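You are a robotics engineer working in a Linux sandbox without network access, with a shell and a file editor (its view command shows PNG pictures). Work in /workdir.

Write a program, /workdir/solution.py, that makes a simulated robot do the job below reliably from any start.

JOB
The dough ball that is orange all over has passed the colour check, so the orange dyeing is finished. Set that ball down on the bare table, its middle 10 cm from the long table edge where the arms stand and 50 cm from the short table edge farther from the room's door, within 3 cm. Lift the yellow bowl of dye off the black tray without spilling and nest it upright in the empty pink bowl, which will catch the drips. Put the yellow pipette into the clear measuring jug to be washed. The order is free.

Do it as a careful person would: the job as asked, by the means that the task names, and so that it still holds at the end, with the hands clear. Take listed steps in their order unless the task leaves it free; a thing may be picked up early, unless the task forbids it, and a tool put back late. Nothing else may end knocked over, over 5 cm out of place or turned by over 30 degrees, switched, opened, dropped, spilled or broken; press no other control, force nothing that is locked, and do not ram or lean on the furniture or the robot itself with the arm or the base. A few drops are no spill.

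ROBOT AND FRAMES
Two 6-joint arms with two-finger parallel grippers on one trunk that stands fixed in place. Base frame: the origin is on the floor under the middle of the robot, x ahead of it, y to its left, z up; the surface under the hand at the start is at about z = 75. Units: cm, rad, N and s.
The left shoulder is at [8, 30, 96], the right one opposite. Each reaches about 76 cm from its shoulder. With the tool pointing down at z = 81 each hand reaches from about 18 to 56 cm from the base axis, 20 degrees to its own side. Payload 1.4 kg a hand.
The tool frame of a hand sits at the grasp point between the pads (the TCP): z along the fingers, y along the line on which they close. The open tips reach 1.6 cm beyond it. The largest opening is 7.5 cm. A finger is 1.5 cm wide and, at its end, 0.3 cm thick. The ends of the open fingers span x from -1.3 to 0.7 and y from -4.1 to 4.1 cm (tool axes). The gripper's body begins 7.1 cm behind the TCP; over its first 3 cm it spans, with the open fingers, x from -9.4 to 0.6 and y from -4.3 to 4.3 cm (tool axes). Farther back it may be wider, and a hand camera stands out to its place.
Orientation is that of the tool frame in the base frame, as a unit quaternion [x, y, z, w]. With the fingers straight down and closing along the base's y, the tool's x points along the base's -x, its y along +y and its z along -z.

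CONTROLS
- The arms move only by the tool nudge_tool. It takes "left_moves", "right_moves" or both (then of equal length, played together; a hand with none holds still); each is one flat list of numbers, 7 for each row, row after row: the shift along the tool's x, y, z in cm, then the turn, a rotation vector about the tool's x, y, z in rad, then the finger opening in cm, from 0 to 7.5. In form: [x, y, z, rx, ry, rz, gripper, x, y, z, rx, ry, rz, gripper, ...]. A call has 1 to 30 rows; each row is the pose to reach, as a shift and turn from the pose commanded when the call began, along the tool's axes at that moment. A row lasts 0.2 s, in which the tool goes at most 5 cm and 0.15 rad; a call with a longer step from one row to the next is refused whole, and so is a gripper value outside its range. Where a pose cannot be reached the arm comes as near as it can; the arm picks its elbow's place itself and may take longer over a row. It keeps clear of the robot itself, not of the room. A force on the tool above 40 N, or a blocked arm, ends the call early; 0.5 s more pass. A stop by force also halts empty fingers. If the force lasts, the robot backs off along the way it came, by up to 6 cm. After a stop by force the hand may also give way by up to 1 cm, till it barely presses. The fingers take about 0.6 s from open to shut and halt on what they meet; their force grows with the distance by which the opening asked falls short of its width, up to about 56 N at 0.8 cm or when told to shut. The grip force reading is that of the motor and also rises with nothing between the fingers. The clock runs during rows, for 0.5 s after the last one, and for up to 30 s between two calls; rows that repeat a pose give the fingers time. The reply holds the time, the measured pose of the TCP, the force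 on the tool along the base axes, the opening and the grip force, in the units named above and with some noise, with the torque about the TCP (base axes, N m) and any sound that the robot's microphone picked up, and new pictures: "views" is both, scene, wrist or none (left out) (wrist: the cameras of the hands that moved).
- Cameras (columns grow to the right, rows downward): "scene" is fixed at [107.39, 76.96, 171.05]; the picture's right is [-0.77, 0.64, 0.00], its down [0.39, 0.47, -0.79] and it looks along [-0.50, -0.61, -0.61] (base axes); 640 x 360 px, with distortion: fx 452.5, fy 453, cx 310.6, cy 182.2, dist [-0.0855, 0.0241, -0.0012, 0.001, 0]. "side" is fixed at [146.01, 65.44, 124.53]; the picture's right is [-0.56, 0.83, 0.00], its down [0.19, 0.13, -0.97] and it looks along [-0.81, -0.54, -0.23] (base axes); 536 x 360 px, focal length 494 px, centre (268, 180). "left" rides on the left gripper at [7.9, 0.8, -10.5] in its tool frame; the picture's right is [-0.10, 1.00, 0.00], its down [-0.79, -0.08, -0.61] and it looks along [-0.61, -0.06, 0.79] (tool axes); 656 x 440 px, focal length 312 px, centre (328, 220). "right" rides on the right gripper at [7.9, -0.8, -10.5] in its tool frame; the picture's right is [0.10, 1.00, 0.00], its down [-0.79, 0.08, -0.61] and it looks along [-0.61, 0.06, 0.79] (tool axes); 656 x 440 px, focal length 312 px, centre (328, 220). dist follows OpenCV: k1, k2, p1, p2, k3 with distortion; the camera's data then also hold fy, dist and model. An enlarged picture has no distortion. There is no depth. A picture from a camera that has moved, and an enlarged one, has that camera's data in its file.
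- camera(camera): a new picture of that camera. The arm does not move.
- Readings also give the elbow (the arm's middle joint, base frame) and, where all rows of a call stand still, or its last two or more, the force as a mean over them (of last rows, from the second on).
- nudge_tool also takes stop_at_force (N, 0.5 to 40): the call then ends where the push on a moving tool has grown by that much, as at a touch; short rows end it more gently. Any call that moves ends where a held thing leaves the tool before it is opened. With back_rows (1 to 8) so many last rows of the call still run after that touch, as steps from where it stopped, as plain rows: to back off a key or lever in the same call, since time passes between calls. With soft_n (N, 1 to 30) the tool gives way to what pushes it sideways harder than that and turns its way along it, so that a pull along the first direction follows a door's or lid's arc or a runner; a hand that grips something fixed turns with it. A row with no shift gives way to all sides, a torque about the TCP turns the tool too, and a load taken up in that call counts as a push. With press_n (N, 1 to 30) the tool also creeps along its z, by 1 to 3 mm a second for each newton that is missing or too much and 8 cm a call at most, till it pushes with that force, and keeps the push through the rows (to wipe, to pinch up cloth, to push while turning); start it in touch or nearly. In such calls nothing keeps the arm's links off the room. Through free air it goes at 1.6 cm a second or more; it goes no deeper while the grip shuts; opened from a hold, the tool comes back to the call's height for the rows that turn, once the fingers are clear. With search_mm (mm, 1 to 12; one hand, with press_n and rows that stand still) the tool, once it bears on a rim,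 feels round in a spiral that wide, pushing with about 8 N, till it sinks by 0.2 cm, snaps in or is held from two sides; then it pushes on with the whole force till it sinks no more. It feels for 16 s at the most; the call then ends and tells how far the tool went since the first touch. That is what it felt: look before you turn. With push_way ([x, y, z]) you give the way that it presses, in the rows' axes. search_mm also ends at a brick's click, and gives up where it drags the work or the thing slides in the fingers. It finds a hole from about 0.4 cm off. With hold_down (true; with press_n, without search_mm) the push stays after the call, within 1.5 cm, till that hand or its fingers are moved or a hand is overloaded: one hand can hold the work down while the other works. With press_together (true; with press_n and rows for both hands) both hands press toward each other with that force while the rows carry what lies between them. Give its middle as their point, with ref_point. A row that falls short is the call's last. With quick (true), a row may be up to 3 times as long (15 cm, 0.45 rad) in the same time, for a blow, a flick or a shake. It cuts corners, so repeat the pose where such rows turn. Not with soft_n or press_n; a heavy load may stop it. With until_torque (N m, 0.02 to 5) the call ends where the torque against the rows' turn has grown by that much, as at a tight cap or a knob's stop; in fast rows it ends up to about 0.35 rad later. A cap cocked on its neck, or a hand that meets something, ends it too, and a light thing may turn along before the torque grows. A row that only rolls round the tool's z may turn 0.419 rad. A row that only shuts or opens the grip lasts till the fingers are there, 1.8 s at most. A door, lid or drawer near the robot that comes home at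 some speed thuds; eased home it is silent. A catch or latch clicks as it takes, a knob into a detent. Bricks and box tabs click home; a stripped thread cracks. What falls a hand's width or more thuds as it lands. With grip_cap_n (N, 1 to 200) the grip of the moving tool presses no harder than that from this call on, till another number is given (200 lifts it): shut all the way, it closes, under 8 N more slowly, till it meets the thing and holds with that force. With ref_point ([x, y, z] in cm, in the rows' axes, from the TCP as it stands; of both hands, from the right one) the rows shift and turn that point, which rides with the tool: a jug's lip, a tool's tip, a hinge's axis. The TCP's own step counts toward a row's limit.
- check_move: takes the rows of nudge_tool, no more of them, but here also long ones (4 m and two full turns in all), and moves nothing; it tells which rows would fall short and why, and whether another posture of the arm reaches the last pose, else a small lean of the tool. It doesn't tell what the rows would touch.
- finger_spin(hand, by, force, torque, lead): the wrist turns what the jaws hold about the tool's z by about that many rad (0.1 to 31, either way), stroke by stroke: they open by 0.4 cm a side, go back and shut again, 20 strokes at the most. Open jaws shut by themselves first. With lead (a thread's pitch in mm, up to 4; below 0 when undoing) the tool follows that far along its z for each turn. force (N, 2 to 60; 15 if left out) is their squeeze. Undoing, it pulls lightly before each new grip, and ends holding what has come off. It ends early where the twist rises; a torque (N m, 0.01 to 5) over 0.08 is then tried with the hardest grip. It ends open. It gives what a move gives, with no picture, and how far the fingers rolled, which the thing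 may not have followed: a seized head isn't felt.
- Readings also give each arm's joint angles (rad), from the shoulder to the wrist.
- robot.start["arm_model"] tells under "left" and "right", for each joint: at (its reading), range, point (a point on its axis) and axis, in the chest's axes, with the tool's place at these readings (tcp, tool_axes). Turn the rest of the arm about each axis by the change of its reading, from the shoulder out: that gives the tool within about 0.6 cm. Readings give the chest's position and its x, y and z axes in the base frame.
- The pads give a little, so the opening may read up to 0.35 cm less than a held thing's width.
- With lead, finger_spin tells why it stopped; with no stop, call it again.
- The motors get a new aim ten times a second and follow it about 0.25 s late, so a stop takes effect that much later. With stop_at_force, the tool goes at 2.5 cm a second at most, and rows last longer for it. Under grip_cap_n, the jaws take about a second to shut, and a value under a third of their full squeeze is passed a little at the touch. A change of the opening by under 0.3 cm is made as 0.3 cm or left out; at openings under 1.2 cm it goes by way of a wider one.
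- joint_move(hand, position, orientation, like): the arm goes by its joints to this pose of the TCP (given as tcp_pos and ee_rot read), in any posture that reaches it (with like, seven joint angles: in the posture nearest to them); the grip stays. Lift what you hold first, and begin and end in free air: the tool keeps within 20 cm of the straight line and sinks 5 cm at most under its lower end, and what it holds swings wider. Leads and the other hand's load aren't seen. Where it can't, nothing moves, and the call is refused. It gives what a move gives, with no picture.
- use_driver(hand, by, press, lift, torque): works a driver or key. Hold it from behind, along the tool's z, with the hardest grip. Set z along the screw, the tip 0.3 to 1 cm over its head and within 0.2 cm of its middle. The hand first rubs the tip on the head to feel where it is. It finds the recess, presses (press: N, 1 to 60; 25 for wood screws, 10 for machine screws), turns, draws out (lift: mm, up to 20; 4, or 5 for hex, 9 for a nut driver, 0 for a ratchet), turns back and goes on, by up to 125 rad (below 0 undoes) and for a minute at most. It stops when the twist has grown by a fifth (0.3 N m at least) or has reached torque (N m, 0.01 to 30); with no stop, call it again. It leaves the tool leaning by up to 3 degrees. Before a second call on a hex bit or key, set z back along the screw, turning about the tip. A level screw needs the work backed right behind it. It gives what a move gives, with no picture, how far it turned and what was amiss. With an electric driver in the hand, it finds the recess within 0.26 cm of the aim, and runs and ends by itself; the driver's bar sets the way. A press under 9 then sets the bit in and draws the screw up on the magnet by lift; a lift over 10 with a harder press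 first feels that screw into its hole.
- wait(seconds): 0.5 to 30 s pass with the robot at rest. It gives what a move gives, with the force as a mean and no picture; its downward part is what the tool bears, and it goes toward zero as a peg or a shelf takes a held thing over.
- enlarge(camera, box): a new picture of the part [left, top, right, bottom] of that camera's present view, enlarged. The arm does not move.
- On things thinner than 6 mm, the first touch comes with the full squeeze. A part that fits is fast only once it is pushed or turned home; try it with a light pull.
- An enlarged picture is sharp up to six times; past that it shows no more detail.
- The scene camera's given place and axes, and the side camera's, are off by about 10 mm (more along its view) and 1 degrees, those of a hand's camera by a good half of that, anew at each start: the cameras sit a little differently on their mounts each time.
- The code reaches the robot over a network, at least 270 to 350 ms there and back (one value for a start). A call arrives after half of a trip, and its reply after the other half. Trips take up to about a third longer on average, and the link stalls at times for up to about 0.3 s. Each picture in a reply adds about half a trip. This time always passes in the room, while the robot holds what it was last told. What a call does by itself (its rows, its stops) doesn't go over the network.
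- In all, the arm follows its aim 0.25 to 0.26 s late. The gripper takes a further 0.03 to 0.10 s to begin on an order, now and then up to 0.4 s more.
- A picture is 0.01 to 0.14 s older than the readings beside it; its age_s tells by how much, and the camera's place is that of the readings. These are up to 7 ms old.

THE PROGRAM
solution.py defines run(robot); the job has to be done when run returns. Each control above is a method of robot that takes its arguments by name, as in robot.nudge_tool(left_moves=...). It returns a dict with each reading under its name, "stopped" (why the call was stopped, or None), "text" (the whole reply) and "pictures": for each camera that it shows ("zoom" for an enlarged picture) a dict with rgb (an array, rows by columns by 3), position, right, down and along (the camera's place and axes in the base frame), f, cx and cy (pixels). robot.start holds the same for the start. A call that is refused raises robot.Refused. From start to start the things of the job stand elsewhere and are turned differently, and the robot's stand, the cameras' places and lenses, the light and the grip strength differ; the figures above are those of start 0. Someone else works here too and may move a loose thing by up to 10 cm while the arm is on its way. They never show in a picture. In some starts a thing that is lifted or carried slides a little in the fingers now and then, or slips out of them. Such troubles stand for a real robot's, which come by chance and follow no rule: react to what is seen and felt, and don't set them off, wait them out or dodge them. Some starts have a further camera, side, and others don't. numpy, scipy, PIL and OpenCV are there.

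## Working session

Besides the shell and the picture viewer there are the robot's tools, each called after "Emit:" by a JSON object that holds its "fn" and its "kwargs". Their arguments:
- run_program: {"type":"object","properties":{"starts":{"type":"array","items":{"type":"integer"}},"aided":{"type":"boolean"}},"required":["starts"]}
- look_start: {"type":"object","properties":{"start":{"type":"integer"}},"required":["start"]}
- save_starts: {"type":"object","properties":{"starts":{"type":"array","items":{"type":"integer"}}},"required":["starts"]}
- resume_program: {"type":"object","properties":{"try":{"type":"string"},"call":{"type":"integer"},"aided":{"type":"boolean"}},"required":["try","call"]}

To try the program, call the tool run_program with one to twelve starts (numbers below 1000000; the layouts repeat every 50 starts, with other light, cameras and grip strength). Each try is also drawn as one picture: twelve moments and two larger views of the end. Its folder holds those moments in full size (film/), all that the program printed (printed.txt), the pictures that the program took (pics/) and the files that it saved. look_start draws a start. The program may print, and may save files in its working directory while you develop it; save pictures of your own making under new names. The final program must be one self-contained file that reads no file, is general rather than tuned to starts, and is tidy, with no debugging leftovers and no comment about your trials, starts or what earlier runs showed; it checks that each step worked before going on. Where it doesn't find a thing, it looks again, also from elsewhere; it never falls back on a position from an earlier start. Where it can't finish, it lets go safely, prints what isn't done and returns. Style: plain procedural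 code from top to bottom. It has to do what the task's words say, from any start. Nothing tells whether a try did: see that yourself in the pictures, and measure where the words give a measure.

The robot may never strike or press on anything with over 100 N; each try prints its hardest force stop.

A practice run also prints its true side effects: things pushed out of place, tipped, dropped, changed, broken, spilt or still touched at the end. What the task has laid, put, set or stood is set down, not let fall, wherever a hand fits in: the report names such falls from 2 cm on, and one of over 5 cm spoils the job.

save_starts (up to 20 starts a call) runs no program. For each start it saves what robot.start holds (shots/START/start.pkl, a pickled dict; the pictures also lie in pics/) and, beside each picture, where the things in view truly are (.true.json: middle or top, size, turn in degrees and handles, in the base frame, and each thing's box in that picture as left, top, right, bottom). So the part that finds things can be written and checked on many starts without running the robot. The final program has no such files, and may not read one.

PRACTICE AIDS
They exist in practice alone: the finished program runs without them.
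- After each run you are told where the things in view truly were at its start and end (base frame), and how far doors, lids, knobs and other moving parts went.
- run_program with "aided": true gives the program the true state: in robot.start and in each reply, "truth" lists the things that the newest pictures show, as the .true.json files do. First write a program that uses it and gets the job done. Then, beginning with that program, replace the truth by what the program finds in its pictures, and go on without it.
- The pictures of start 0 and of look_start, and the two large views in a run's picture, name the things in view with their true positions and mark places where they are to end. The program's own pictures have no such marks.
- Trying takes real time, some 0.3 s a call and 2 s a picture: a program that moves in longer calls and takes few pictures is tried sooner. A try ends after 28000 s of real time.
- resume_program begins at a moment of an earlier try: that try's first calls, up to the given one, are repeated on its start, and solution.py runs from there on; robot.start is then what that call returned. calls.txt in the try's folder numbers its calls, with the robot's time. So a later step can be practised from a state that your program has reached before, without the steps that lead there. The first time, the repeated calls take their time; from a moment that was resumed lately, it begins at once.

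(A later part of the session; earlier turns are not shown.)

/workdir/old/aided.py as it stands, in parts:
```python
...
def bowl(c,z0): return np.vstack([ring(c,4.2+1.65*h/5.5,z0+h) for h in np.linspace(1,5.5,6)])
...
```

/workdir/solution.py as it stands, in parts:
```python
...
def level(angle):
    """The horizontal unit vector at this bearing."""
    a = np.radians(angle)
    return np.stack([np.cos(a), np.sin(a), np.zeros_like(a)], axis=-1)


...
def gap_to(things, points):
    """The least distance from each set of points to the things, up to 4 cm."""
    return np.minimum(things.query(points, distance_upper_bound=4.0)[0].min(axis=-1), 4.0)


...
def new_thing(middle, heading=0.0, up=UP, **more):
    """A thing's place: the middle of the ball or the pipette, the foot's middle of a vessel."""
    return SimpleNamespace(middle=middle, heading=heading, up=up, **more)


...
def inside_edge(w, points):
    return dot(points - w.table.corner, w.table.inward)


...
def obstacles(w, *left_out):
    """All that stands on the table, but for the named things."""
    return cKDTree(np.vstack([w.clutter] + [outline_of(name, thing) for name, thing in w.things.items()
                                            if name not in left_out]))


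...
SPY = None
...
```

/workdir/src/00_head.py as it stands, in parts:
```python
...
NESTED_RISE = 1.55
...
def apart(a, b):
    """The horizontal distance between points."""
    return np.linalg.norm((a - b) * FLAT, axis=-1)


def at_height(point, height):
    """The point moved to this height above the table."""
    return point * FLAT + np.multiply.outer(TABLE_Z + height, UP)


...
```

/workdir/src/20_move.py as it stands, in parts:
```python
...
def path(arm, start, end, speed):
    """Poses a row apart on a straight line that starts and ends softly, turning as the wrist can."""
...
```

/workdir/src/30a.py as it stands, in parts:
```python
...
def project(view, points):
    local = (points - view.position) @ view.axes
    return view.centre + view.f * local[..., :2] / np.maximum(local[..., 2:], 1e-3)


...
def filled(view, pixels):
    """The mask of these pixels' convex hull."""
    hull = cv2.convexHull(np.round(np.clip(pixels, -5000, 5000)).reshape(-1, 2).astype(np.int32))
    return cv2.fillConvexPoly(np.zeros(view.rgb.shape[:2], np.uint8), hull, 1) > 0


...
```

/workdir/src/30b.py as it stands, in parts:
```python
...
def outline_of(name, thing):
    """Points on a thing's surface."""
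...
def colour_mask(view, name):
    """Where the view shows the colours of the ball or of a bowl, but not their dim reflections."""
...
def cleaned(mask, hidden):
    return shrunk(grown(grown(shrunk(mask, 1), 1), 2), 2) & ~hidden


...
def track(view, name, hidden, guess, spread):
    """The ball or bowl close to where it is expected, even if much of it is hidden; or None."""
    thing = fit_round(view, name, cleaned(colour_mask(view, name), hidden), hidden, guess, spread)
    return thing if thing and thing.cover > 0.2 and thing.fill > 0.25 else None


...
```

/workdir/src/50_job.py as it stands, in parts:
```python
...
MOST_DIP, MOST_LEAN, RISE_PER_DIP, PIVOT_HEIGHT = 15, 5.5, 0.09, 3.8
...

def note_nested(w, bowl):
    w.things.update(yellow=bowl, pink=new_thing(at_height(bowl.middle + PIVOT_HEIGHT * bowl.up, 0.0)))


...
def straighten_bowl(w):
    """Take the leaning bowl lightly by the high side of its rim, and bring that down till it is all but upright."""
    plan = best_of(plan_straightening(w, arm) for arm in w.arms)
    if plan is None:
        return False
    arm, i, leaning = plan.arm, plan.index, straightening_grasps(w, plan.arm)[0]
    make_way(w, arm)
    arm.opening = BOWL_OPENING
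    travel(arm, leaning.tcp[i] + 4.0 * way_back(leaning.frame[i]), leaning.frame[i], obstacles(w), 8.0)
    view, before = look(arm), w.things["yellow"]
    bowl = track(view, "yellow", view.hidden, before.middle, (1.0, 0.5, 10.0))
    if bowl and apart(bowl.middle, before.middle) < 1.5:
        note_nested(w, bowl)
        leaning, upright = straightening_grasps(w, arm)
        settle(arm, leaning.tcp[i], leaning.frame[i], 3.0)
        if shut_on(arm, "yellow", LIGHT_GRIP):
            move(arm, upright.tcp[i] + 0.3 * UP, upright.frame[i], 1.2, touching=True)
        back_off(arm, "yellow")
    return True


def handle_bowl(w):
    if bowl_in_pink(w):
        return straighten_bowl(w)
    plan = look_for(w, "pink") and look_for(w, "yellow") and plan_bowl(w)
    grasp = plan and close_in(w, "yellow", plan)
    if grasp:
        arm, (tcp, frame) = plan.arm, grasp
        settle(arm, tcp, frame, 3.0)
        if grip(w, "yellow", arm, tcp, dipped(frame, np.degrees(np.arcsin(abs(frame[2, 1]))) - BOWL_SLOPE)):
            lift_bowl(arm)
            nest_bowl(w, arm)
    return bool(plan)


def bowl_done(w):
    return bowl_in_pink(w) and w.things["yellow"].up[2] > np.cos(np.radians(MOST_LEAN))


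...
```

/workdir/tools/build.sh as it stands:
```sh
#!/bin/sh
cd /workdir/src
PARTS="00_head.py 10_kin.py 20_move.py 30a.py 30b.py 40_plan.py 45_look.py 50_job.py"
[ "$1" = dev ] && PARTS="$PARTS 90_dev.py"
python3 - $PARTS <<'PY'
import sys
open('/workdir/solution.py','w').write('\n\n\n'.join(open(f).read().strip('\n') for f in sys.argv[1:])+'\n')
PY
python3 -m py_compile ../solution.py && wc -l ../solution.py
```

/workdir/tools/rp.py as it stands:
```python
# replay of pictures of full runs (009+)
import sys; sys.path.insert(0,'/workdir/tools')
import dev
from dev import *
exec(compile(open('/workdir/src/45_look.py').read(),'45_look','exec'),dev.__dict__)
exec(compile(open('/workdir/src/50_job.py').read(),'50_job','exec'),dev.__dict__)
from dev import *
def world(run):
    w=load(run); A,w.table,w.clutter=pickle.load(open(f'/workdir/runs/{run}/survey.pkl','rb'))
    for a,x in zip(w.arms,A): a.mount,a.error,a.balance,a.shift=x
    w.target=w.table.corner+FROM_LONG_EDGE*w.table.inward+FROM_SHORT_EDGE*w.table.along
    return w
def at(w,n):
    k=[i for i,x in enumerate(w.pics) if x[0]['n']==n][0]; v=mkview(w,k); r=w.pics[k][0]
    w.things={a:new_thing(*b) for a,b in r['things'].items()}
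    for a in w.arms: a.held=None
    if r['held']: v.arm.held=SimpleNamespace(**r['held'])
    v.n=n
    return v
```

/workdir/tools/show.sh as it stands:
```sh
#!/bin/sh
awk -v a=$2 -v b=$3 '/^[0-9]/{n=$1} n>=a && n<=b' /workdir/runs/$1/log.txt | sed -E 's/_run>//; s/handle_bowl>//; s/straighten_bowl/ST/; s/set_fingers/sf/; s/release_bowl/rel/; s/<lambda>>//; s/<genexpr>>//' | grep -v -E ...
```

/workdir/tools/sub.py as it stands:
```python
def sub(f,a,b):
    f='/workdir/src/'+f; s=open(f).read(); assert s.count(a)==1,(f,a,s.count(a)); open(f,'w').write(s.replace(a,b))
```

```bash
cd /workdir; python3 tools/summ.py 043 | cut -c1-230; python3 tools/inlog.py let_bowl_in 043 | cut -c1-220;  python3 tools/inlog.py straighten_bowl 043 | cut -c1-220
```

```text
043_start100 target[ 0.3 -0.5] wash:- rela:l5.07 wash:r ball:l0.28 bowl:l1.6 | err jug0.3 yel0.2 pin0.3 bal0.5 pip0.7 | settle 0.24 tilt 13.0 pink moved [ 1.7 -4.2] yz 79.3
043_start109 target[0.4 0.2] wash:r ball:l-0.35 ball:r1.61 bowl:l1.48 | err jug3.7 yel0.3 pin0.2 bal0.4 pip0.3 | settle 0.26 tilt 14.0 pink moved [-0.1 -0.3] yz 79.3
043_start111 target[ 0.1 -0.2] wash:r ball:l-0.06 ball:r1.58 bowl:l1.73 | err jug0.6 yel0.4 pin0.2 bal0.7 pip0.3 | settle 0.29 tilt 14.0 pink moved [-0.5  0.2] yz 79.6
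043_start115 target[0.2 0. ] wash:r ball:l0.51 bowl:l1.6 | err jug0.5 yel0.4 pin0.3 bal0.5 pip0.4 | settle 0.28 tilt 14.0 pink moved [-0.6  0.1] yz 79.4
043_start116 target[ 0.4 -0.2] wash:- rela:l5.35 wash:r ball:l0.44 bowl:l1.97 | err jug0.8 yel0.4 pin0.2 bal0.3 pip0.4 | settle 0.29 tilt 16.0 pink moved [-0.2  0.4] yz 79.8
043_start117 target[ 0.5 -0. ] wash:r ball:l-0.34 ball:r1.58 bowl:l1.48 | err jug0.6 yel0.4 pin0.4 bal0.3 pip0.4 | settle 0.27 tilt 13.0 pink moved [-0.3  0.2] yz 79.4
043_start119 target[ 0.5 -0.2] wash:- rela:r5.38 wash:r ball:l0.38 bowl:l1.85 | err jug0.3 yel0.2 pin0.3 bal0.4 pip0.5 | settle 0.24 tilt 14.0 pink moved [ 1.1 -1.1] yz 79.3
043_start120 target[0.2 0.2] wash:r ball:l-0.11 no-ball bowl:l1.6 | err jug0.9 yel0.3 pin0.2 bal0.4 pip0.4 | settle 0.29 tilt 14.0 pink moved [0. 0.] yz 79.3
043_start123 target[ 0.2 -0.1] wash:- rela:r5.41 wash:r ball:l0.1 bowl:l1.6 | err jug0.7 yel0.4 pin0.2 bal0.5 pip0.4 | settle 0.29 tilt 11.0 pink moved [-0.2  0. ] yz 79.3
043_start124 target[ 0.2 -0. ] wash:r ball:l-0.46 ball:r1.64 bowl:l1.48 | err jug0.3 yel0.4 pin0.3 bal0.3 pip0.4 | settle 0.57 tilt 14.0 pink moved [-0.3  0. ] yz 79.5
043_start126 target[ 0.4 -0.1] wash:- rela:r5.45 wash:r ball:l0.59 bowl:l1.85 | err jug0.3 yel0.2 pin0.1 bal0.5 pip0.7 | settle 0.85 tilt 13.0 pink moved [0. 0.] yz 79.6
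043_start127 target[ 0.1 -0.4] wash:- rela:r5.46 wash:r ball:l-0.09 ball:r1.64 bowl:l1.73 | err jug1.1 yel0.4 pin0.3 bal0.7 pip0.4 | settle 0.29 tilt 6.0 pink moved [0. 0.] yz 79.5
043_100 #119 Y82.6 t2 |mv Y81.1 t13 Y80.4 t13 P(0.4 t1) |f0.51/9 |open |back
043_109 #115 Y82.5 t1 |mv Y81.0 t14 Y80.6 t14 P(0.3) |f0.62/6 |open Y79.3 t0 |back
043_111 #117 Y82.5 t1 |mv Y81.2 t13 Y80.5 t14 P(0.3) |f0.4/7 |open |back
043_115 #99 Y82.7 t1 |mv Y81.3 t13 Y80.6 t14 P(0.4 t1) |f0.44/8 |open |back
043_116 #120 Y82.7 t1 |mv Y81.5 t14 Y80.7 t16 |f0.68/8 |open |back
043_117 #120 Y82.5 t0 |mv Y81.0 t13 Y80.6 t13 P(0.3) |f0.61/6 |open Y79.4 t0 P(0.3) |back
043_119 #119 Y82.6 t1 |mv Y81.3 t13 Y80.6 t14 |f0.53/6 |open |back
043_120 #101 Y82.4 t1 |mv Y81.0 t14 Y80.5 t14 |f0.53/8 |open Y79.3 t0 |back
043_123 #120 Y82.8 t1 |mv Y80.4 t11 P(0.4) Y80.4 t11 P(0.3) |f0.48/9 |open |back
043_124 #122 Y82.5 t3 |mv Y81.3 t13 Y80.6 t14 P(0.3) |f0.65/7 |open |back
043_126 #125 Y82.7 t0 |mv Y81.2 t13 Y80.6 t13 |f0.5/8 |open Y79.6 t0 |back
043_127 #139 Y82.3 t2 |mv Y80.2 t6 |f0.35/7 Y79.9 t5 |open Y79.5 t0 |back
043_100 #129 Y80.4 t13 |f0.7/0 Y79.3 t0 P(3.3) |f0.0/40 |open |back
043_100 #145 Y79.3 t0 |f0.47/4 |mv Y79.5 t3 P(0.8 t3) |open Y79.3 t0 P(1.8 y+7) |back
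043_111 #128 Y80.5 t14 |f0.88/0 |f0.38/7 |mv Y80.0 t8 P(0.4) Y79.6 t3 |open |back
043_115 #109 Y80.6 t14 |f0.52/8 |mv Y80.0 t6 P(0.3) Y79.7 t2 |open Y79.4 t0 |back
043_116 #131 Y80.7 t16 |f0.36/8 |mv Y80.3 t8 Y79.8 t2 P(0.4) |open |back
043_119 #130 Y80.6 t14 |f0.0/11 Y79.3 t0 P(1.6 y-12) |open |back
043_123 #130 Y80.4 t11 |f0.38/7 |mv Y79.8 t4 P(0.4) |open Y79.3 t0 |back
043_124 #133 Y80.6 t14 |f0.39/8 |mv Y79.9 t5 Y79.5 t0 |open |back
```

```bash
cd /workdir; W=190 tools/show.sh 043_start100 124 152 "|XXX"; echo; W=190 tools/show.sh 043_start119 128 142 "|XXX"
```

```text
124 389.4 l nest_bowl>let_bowl_in>back_off>rise>move 10 [43.1 34.5 90.6] D32.0 t31 r-19 F [ 0  0 -2] gap 3.02 0.0  
125 393.3 l bowl_done>bowl_in_pink>face>travel 15 [32.3 30.4 96.2] D33.4 t14 r0 F [ 0  1 -2] gap 7.49 0.1  
126 None camera left bowl_done>bowl_in_pink
   NOTE_NESTED None
      lean [  6.87 -10.43] centre [45.95 30.35 79.99] pink [46.08 30.15 75.  ]
   BOWL_DONE False
127 395.7 l bowl_in_pink>face>travel 4 [31.6 30.8 96.1] D33.0 t14 r-0 F [ 2 -1  1] gap 7.49 0.1  
128 None camera left bowl_in_pink
   NOTE_NESTED None
      lean [  6.97 -10.73] centre [45.96 30.42 80.  ] pink [46.09 30.22 75.  ]
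   PLAN_STRAIGHTENING arm=left score=7.67
   PLAN_STRAIGHTENING arm=right score=-0.34
129 400.9 l ST>travel 17 [43.3 34.9 88.6] D42.1 t4 r-21 F [-4 -2  0] gap 2.89 0.0  
130 None camera left ST
   NOTE_NESTED None
      lean [  5.62 -10.06] centre [45.74 30.36 80.15] pink [45.84 30.18 75.  ]
131 405.3 l ST>settle>settle>move 14 [42.9 35.  84.5] D39.9 t5 r-20 F [0 0 2] gap 2.89 0.1  
         settled [-0.04  0.11 -0.13] 0.3 at [42.8  34.63 84.44]
132 406.9 l ST>shut_on>sf 1 [42.8 35.  84.4] D39.8 t5 r-21 F [0 0 2] gap 2.49 0.1  
133 408.5 l ST>shut_on>sf 1 [42.8 35.  84.3] D39.7 t5 r-21 F [1 0 1] gap 2.09 0.1  
134 410.1 l ST>shut_on>sf 1 [42.8 35.  84.3] D39.7 t5 r-21 F [-1  0  1] gap 1.69 0.1  
135 411.2 l ST>shut_on>sf 1 [42.8 35.  84.3] D39.7 t5 r-21 F [-2  0  0] gap 1.29 0.0  
136 412.7 l ST>shut_on>sf 1 [42.8 35.  84.3] D39.8 t5 r-20 F [ 2 -1  0] gap 0.7 0.1  
      TRUE yellow [47.1 27.3 79.3] 91.0 
      TRUE pink [47.1 27.3 77.7] 91.0 
137 415.4 l ST>shut_on>sf 8 [42.8 35.  84.2] D39.7 t5 r-20 F [-2  0  1] gap 0.0 39.5  
138 417.5 l ST>back_off>sf 5 [42.8 35.  84.2] D39.7 t5 r-20 F [-3 -1  0] gap 3.0 0.1  
139 420.6 l ST>back_off>move 11 [42.7 35.  87.2] D40.6 t5 r-20 F [ 0 -1 -2] gap 3.0 0.0  
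140 423.5 l ST>back_off>rise>move 10 [42.7 35.1 92.2] D42.8 t5 r-20 F [ 1  0 -2] gap 3.0 0.1  
141 427.4 l bowl_done>bowl_in_pink>face>travel 15 [31.4 30.6 96.3] D32.9 t14 r-0 F [2 0 1] gap 7.5 0.1  
142 None camera left bowl_done>bowl_in_pink
   NOTE_NESTED None
      lean [14.48  3.89] centre [47.2  27.31 80.03] pink [47.46 27.38 75.  ]
   BOWL_DONE False
143 430.0 l bowl_in_pink>face>travel 5 [32.8 28.2 96. ] D33.7 t14 r-1 F [-3  1 -2] gap 7.5 0.0  
144 None camera left bowl_in_pink
   NOTE_NESTED None
      lean [1.01 0.32] centre [47.   27.13 79.16] pink [47.02 27.13 75.  ]
   PLAN_STRAIGHTENING arm=left score=1.87
   PLAN_STRAIGHTENING arm=right score=0.77
145 438.0 l ST>travel 30 [40.8 25.8 86.8] D29.0 t16 r-102 F [0 0 2] gap 3.0 0.1  
146 439.4 l ST>travel 3 [40.8 25.8 86.8] D29.0 t16 r-102 F [0 1 1] gap 3.0 0.0  
147 None camera left ST
   NOTE_NESTED None
      lean [-0.1   0.19] centre [47.13 26.99 78.94] pink [47.13 27.   75.  ]
148 443.8 l ST>settle>settle>move 14 [41.5 25.8 82.6] D27.3 t17 r-103 F [0 1 2] gap 3.0 0.0  
         settled [-0.03  0.02 -0.04] 0.2 at [41.41 25.63 82.22]
149 445.3 l ST>shut_on>sf 1 [41.5 25.8 82.6] D27.3 t17 r-103 F [0 0 1] gap 2.6 0.0  
150 446.4 l ST>shut_on>sf 1 [41.5 25.8 82.6] D27.3 t17 r-103 F [-1  0  2] gap 2.2 0.0  
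151 447.5 l ST>shut_on>sf 1 [41.5 25.8 82.6] D27.3 t17 r-103 F [-1  1  2] gap 1.81 0.1  
152 449.1 l ST>shut_on>sf 1 [41.4 25.8 82.6] D27.3 t17 r-103 F [0 0 1] gap 1.41 0.0  

128 390.9 l bowl_in_pink>face>travel 4 [30.2 29.  96.6] D32.2 t15 r-2 F [ 0 -2 -2] gap 7.5 0.1  
129 None camera left bowl_in_pink
   NOTE_NESTED None
      lean [ 10.42 -10.55] centre [40.29 27.95 80.35] pink [40.48 27.76 75.  ]
   PLAN_STRAIGHTENING arm=left score=9.25
   PLAN_STRAIGHTENING arm=right score=6.72
130 396.5 l ST>travel 19 [36.8 31.6 89. ] D36.1 t2 r-36 F [-3 -1  0] gap 2.91 0.0  
131 None camera left ST
   NOTE_NESTED None
      lean [ 7.7  -9.89] centre [40.28 27.9  80.24] pink [40.42 27.72 75.  ]
132 400.7 l ST>settle>settle>move 14 [36.6 31.8 84.8] D33.0 t4 r-36 F [ 0 -1  2] gap 2.91 0.1  
         settled [-0.02  0.11 -0.09] 0.5 at [36.64 31.45 84.67]
133 401.7 l ST>shut_on>sf 1 [36.4 31.7 84.5] D32.9 t4 r-35 F [0 0 1] gap 2.6 0.0  
134 403.2 l ST>shut_on>sf 1 [36.4 31.7 84.5] D32.8 t4 r-35 F [-1 -1  1] gap 2.3 0.0  
135 404.3 l ST>shut_on>sf 1 [36.4 31.7 84.5] D32.8 t4 r-35 F [-1 -1  1] gap 1.9 0.1  
136 405.5 l ST>shut_on>sf 1 [36.4 31.7 84.5] D32.8 t4 r-35 F [-1 -1  0] gap 1.5 0.2  
137 406.6 l ST>shut_on>sf 1 [36.4 31.8 84.5] D32.8 t4 r-35 F [-1  0  0] gap 1.1 0.1  
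138 409.4 l ST>shut_on>sf 8 [36.3 31.7 84.4] D32.7 t4 r-35 F [-2 -1  1] gap 0.0 11.1  
      TRUE yellow [41.6 26.9 79.3] 85.0 
      TRUE pink [41.6 26.9 77.7] -35.0 
139 411.4 l ST>back_off>sf 5 [36.4 31.7 84.4] D32.7 t4 r-35 F [-1  0  0] gap 2.99 0.1  
140 414.5 l ST>back_off>move 11 [36.3 31.7 87.4] D33.8 t4 r-35 F [ 0  1 -3] gap 2.99 0.1  
141 417.4 l ST>back_off>rise>move 10 [36.3 31.7 92.4] D36.5 t4 r-35 F [ 0  0 -2] gap 2.99 0.1  
142 421.8 l bowl_done>bowl_in_pink>face>travel 18 [29.9 29.  96.4] D32.1 t14 r-2 F [2 1 0] gap 7.5 0.1  
```

```bash
cd /workdir; printf 'def run(robot):\n    robot.wait(seconds=2)\n' > solution.py; W=150 tools/show.sh 043_start100 118 123; W=150 tools/show.sh 043_start119 120 124 | grep TRUE
```

```text
118 369.5 l nest_bowl>move 12 [43.9 35.1 83.9] D27.8 t35 r-19 F [0 1 0] gap 0.47 56.2  
      TRUE yellow [46.1 30.5 82.6] 91.0 2
         miss [-0.1 -0.1  0.2] 0.4 sag [ 0.9 -0.1  1.2]
119 376.0 l nest_bowl>let_bowl_in>move 28 [44.1 34.9 83.4] D29.2 t32 r-18 F [-4  1 -2] gap 0.47 55.9  
      TRUE yellow [46.1 30.6 81.1] 90.0 13
         miss [-0.1 -0.1  0.4] 0.6 sag [ 0.9 -0.1  1.2]
120 379.2 l nest_bowl>let_bowl_in>move 11 [43.8 34.9 82.7] D28.9 t31 r-18 F [-4  0  0] gap 0.47 56.1  
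      TRUE yellow [45.8 30.6 80.4] 90.0 13
      TRUE pink [45.9 30.4 77.8] 90.0 1
         miss [ 0.1 -0.2  0.7] 1.3 sag [ 0.9 -0.1  1.2]
121 380.9 l nest_bowl>let_bowl_in>sf 4 [43.8 34.9 82.6] D29.0 t31 r-18 F [-4  0  1] gap 0.51 8.7  
122 383.4 l nest_bowl>let_bowl_in>back_off>sf 5 [43.7 34.9 82.6] D29.0 t31 r-18 F [0 0 1] gap 3.02 0.1  
123 386.5 l nest_bowl>let_bowl_in>back_off>move 11 [43.  34.6 85.6] D29.5 t31 r-19 F [ 0  0 -2] gap 3.02 0.0  
      TRUE yellow [40.4 28.  80.6] 92.0 14
```

Emit:
{"fn": "resume_program", "kwargs": {"try": "043_start100", "call": 141}}

```text
start 100: the program ran to its end; ended at 430 s after 1 calls; force stops 0; side effects: none; picture: runs/044_start100/film.png
truly, at the start (base frame, cm): all-orange dough ball middle [63.0, 20.0, 77.7], turned 90.0 degrees; craft table middle [102.0, 20.0, 37.5], turned 90.0 degrees; plastic bowl middle [66.0, 9.0, 78.0], turned 90.0 degrees; plastic bowl middle [46.2, 30.7, 77.7], turned 88.0 degrees; yellow pipette middle [45.0, 7.3, 75.5], turned -90.0 degrees; measuring jug middle [65.5, -20.0, 82.2], turned 0.0 degrees; scrap of dried leaf middle [50.8, 18.2, 75.2], turned 90.0 degrees; dark dried chickpea middle [51.3, 9.8, 75.3], turned 90.0 degrees; dark dried chickpea middle [50.1, 7.9, 75.4], turned 90.0 degrees; steel mixing bowl middle [57.0, -54.0, 80.2], turned 90.0 degrees; yellow pipette bulb middle [45.4, 1.9, 75.7], slid to -0.0 (shut 0.0, open 0.6); orange-dotted dough ball middle [70.5, 22.0, 77.4], turned 90.0 degrees; dark dried chickpea middle [59.4, -4.1, 75.4], turned 90.0 degrees; lid middle [47.5, 67.0, 86.1], turned 98.0 degrees; orange-flecked dough ball middle [72.5, 13.2, 77.4], turned 90.0 degrees; dye bottle middle [47.5, 67.0, 80.8], turned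 98.0 degrees
truly, at the end (base frame, cm): all-orange dough ball middle [50.6, -22.8, 77.4], turned 45.0 degrees; craft table middle [102.0, 20.0, 37.5], turned 90.0 degrees; plastic bowl middle [47.1, 27.3, 79.3], turned 91.0 degrees; plastic bowl middle [47.1, 27.3, 77.7], turned 91.0 degrees; yellow pipette middle [65.5, -20.0, 81.9], turned -178.0 degrees; measuring jug middle [65.5, -20.0, 82.2], turned 0.0 degrees; scrap of dried leaf middle [50.8, 18.2, 75.2], turned 90.0 degrees; dark dried chickpea middle [51.3, 9.8, 75.3], turned 90.0 degrees; steel mixing bowl middle [57.0, -54.0, 80.2], turned 90.0 degrees; dark dried chickpea middle [50.1, 7.9, 75.4], turned 90.0 degrees; lid middle [47.5, 67.0, 86.1], turned 98.0 degrees; dye bottle middle [47.5, 67.0, 80.8], turned 98.0 degrees; yellow pipette bulb middle [62.7, -20.5, 77.3], slid to -0.0 (shut 0.0, open 0.6); orange-dotted dough ball middle [70.5, 22.0, 77.4], turned 90.0 degrees
truly, parts that move: yellow pipette bulb slides from 0 (shut) to 6 (open) mm: -0 at the start, -0 to -0 on the way, -0 at the end; kitchen scale tare button slides from 0 (shut) to 2 (open) mm: -0 at the start, -0 to -0 on the way, -0 at the end
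```

```bash
cd /workdir; tools/build.sh dev; cat > /tmp/a.py <<'E'
import sys; sys.path.insert(0,'/workdir/tools')
from rp import *
import glob,re
rows=[]
for d in sorted(glob.glob('/workdir/runs/04[123]_*')):
    run=d.split('/')[-1]; w=world(run)
    for r,c,p,f in w.pics:
        if not r['chain'].endswith('bowl_in_pink'): continue
        T=[t for t in r.get('truth',[]) if t['name']=='plastic bowl' and t['size'][0]>11.75 and t['centre'][1]<55]
        if not T or T[0]['centre'][2]>81.2 or T[0]['centre'][2]<79: continue
        c0=np.array(T[0]['centre']); 
        if apart(r['things']['yellow'][0],c0)<1.2: continue
        v=at(w,r['n']); g=at_height(w.things['yellow'].middle,NESTED_RISE); out=[]
        for k in range(2):
            b=track(v,'yellow',v.hidden,g,(2.0,0.7,10.0))
            if not b: out.append(None); break
            out.append('t%.1f c%.2f f%.2f %s'%(np.degrees(np.arccos(b.up[2])),b.cover,b.fill,(b.middle+2.75*b.up-c0).round(1))); g=at_height(b.middle+PIVOT_HEIGHT*b.up,NESTED_RISE)
        print(run,r['n'],'off %.1f'%apart(r['things']['yellow'][0],c0),'true t',T[0].get('tilt'),out,flush=True)
E
python3 /tmp/a.py
```

```text
1626 ../solution.py
041_start103 167 off 1.4 true t 0 ['t0.6 c0.56 f0.89 [ 0.1 -0.1 -0.2]', 't0.5 c0.56 f0.89 [ 0.1 -0.1 -0.3]']
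041_start129 86 off 1.7 true t 0 ['t1.6 c0.72 f0.93 [ 0.1  0.1 -0.4]', 't1.6 c0.72 f0.93 [ 0.1  0.1 -0.4]']
041_start129 212 off 3.4 true t 0 ['t2.4 c0.72 f0.90 [ 0.3  0.1 -0.4]', 't2.1 c0.72 f0.90 [ 0.3  0.1 -0.4]']
041_start135 222 off 1.3 true t 0 ['t1.4 c0.72 f0.88 [-0.1  0.   0.1]', 't1.3 c0.72 f0.88 [-0.1  0.   0. ]']
041_start135 463 off 1.6 true t 0 ['t1.9 c0.72 f0.88 [-0.2 -0.   0. ]', 't1.9 c0.72 f0.88 [-0.2 -0.   0. ]']
042_start105 133 off 3.8 true t 0 ['t2.4 c0.61 f0.92 [ 0.4 -0.5 -0.6]', 't2.5 c0.61 f0.92 [ 0.4 -0.5 -0.6]']
042_start105 136 off 3.8 true t 0 ['t0.4 c0.72 f0.88 [0.  0.3 0.6]', 't0.5 c0.72 f0.88 [-0.   0.3  0.6]']
042_start112 685 off 2.8 true t 0 ['t2.3 c0.72 f0.88 [-0.1 -0.1 -0.1]', 't2.2 c0.72 f0.88 [-0.1 -0.1 -0.2]']
042_start113 80 off 1.7 true t 0 ['t0.5 c0.72 f0.87 [-0.2  0.   0.1]', 't0.5 c0.72 f0.87 [-0.2  0.   0. ]']
042_start113 293 off 2.7 true t 0 ['t1.6 c0.72 f0.86 [-0.1  0.   0.1]', 't1.5 c0.72 f0.86 [-0.1  0.   0.1]']
042_start114 110 off 12.8 true t 74 [None]
042_start114 114 off 12.8 true t 74 [None]
043_start100 142 off 3.9 true t 0 ['t14.4 c0.39 f0.94 [ 0.3 -0.   0.5]', 't13.8 c0.39 f0.94 [ 0.4 -0.   0.3]']
043_start119 143 off 2.2 true t 0 ['t0.9 c0.72 f0.91 [-0.3  0.  -0.2]', 't1.0 c0.72 f0.91 [-0.3  0.  -0.2]']
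```

```bash
cd /workdir; cat > /tmp/a.py <<'E'
import sys; sys.path.insert(0,'/workdir/tools')
from rp import *
w=world('043_start100'); ims=[]
for n in (142,144):
    v=at(w,n); g=at_height(w.things['yellow'].middle,NESTED_RISE)
    b=track(v,'yellow',v.hidden,g,(2.0,0.7,10.0)); im=(v.rgb*255).astype(np.uint8).copy()
    m=cleaned(colour_mask(v,'yellow'),v.hidden)
    cv2.drawContours(im,cv2.findContours(m.astype(np.uint8),cv2.RETR_LIST,cv2.CHAIN_APPROX_NONE)[0],-1,(0,0,255),1)
    cv2.drawContours(im,cv2.findContours(v.hidden.astype(np.uint8),cv2.RETR_LIST,cv2.CHAIN_APPROX_NONE)[0],-1,(255,255,255),1)
    cv2.drawContours(im,cv2.findContours(filled(v,project(v,outline_of('yellow',b))).astype(np.uint8),cv2.RETR_LIST,cv2.CHAIN_APPROX_NONE)[0],-1,(0,255,0),1)
    ims.append(im); print(b.cover,b.fill)
cv2.imwrite('out/a.png',np.hstack(ims)[...,::-1])
E
python3 /tmp/a.py
```

```text
0.3888888888888889 0.9440112289457268
0.7222222222222222 0.8925192380471805
```

View /workdir/out/a.png

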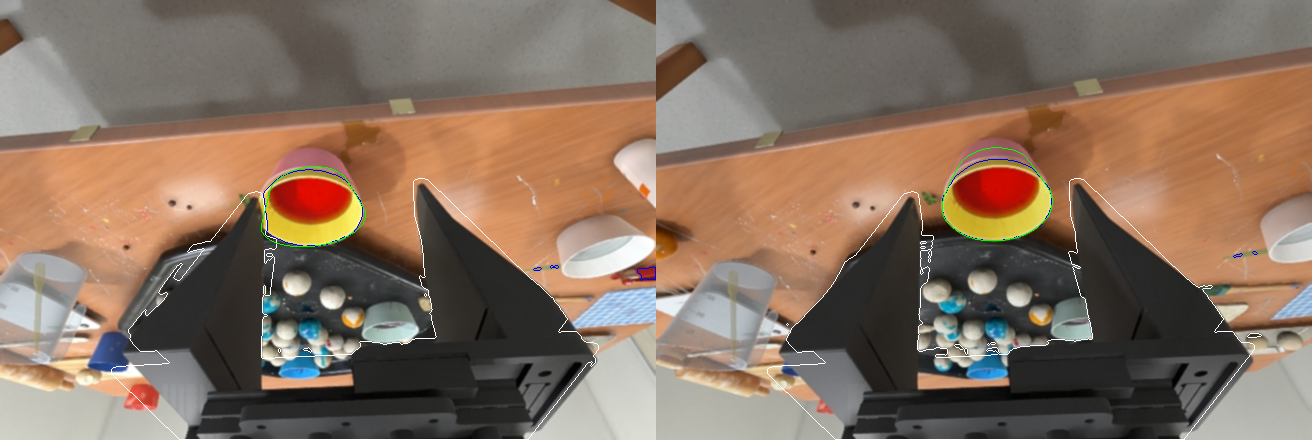

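```bash
cd /workdir; python3 - <<'E'
import sys; sys.path.insert(0,'/workdir/tools')
from sub import sub
sub('50_job.py','''    if bowl and apart(bowl.middle, before.middle) < 1.5:
''','''    if bowl and leans(bowl) and apart(bowl.middle, before.middle) < 1.5:
''')
sub('50_job.py','''        return straighten_bowl(w)
''','''        return not leans(w.things["yellow"]) or straighten_bowl(w)
''')
sub('50_job.py','''w.things["yellow"].up[2] > np.cos(np.radians(MOST_LEAN))''','''not leans(w.things["yellow"])''')
sub('50_job.py','''def note_nested(w, bowl):''','''def leans(bowl):
    return bowl.up[2] < np.cos(np.radians(MOST_LEAN))


def note_nested(w, bowl):''')
E
cat > exps/inject.py <<'E'

RNG = None; DONE = set()
def fake(w, name, ok):
    global RNG
    if name in DONE: return
    DONE.add(name); RNG = RNG or np.random.default_rng(int(abs(w.things['pink'].middle[1]) * 1000)); real = w.things[name]
    r = {'ball': 3, 'pipette': 1.5, 'yellow': 6.5, 'pink': 6.5, 'jug': 7.5}[name]
    for k in range(40):
        d = RNG.uniform(6, 10) * level(RNG.uniform(0, 360)); m = real.middle + d
        w.things[name] = new_thing(m, real.heading + (RNG.uniform(-40, 40) if name == 'pipette' else 0))
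        if inside_edge(w, m) > (r if name != 'pink' else 4) and gap_to(obstacles(w, name), outline_of(name, w.things[name])[None])[0] > 0.3 and ok():
            SPY.say('INJECT', name, d); return
    w.things[name] = real; SPY.say('INJECT', name, 'none')
def inject(fn, name, ok):
    f = globals()[fn]
    def g(w, *a):
        fake(w, name, lambda: ok(f, w, *a)); return f(w, *a)
    globals()[fn] = g
def quiet(f, *a):
    say = SPY.say; SPY.say = lambda *a: None
    try: return f(*a)
    finally: SPY.say = say
inject('plan_ball', 'ball', lambda f, w: quiet(f, w))
inject('plan_bowl', 'yellow', lambda f, w: quiet(f, w))
inject('plan_washing', 'pipette', lambda f, w, arm: quiet(f, w, arm) or quiet(plan_relaying, w, arm))
inject('nest_bowl', 'pink', lambda f, w, arm: quiet(plan_nesting, w, arm) is not None)
inject('stand_in_jug', 'jug', lambda f, w, arm: True)
E
tools/build.sh dev; cat exps/inject.py >> solution.py; python3 -m py_compile solution.py
```

```text
1630 ../solution.py
```

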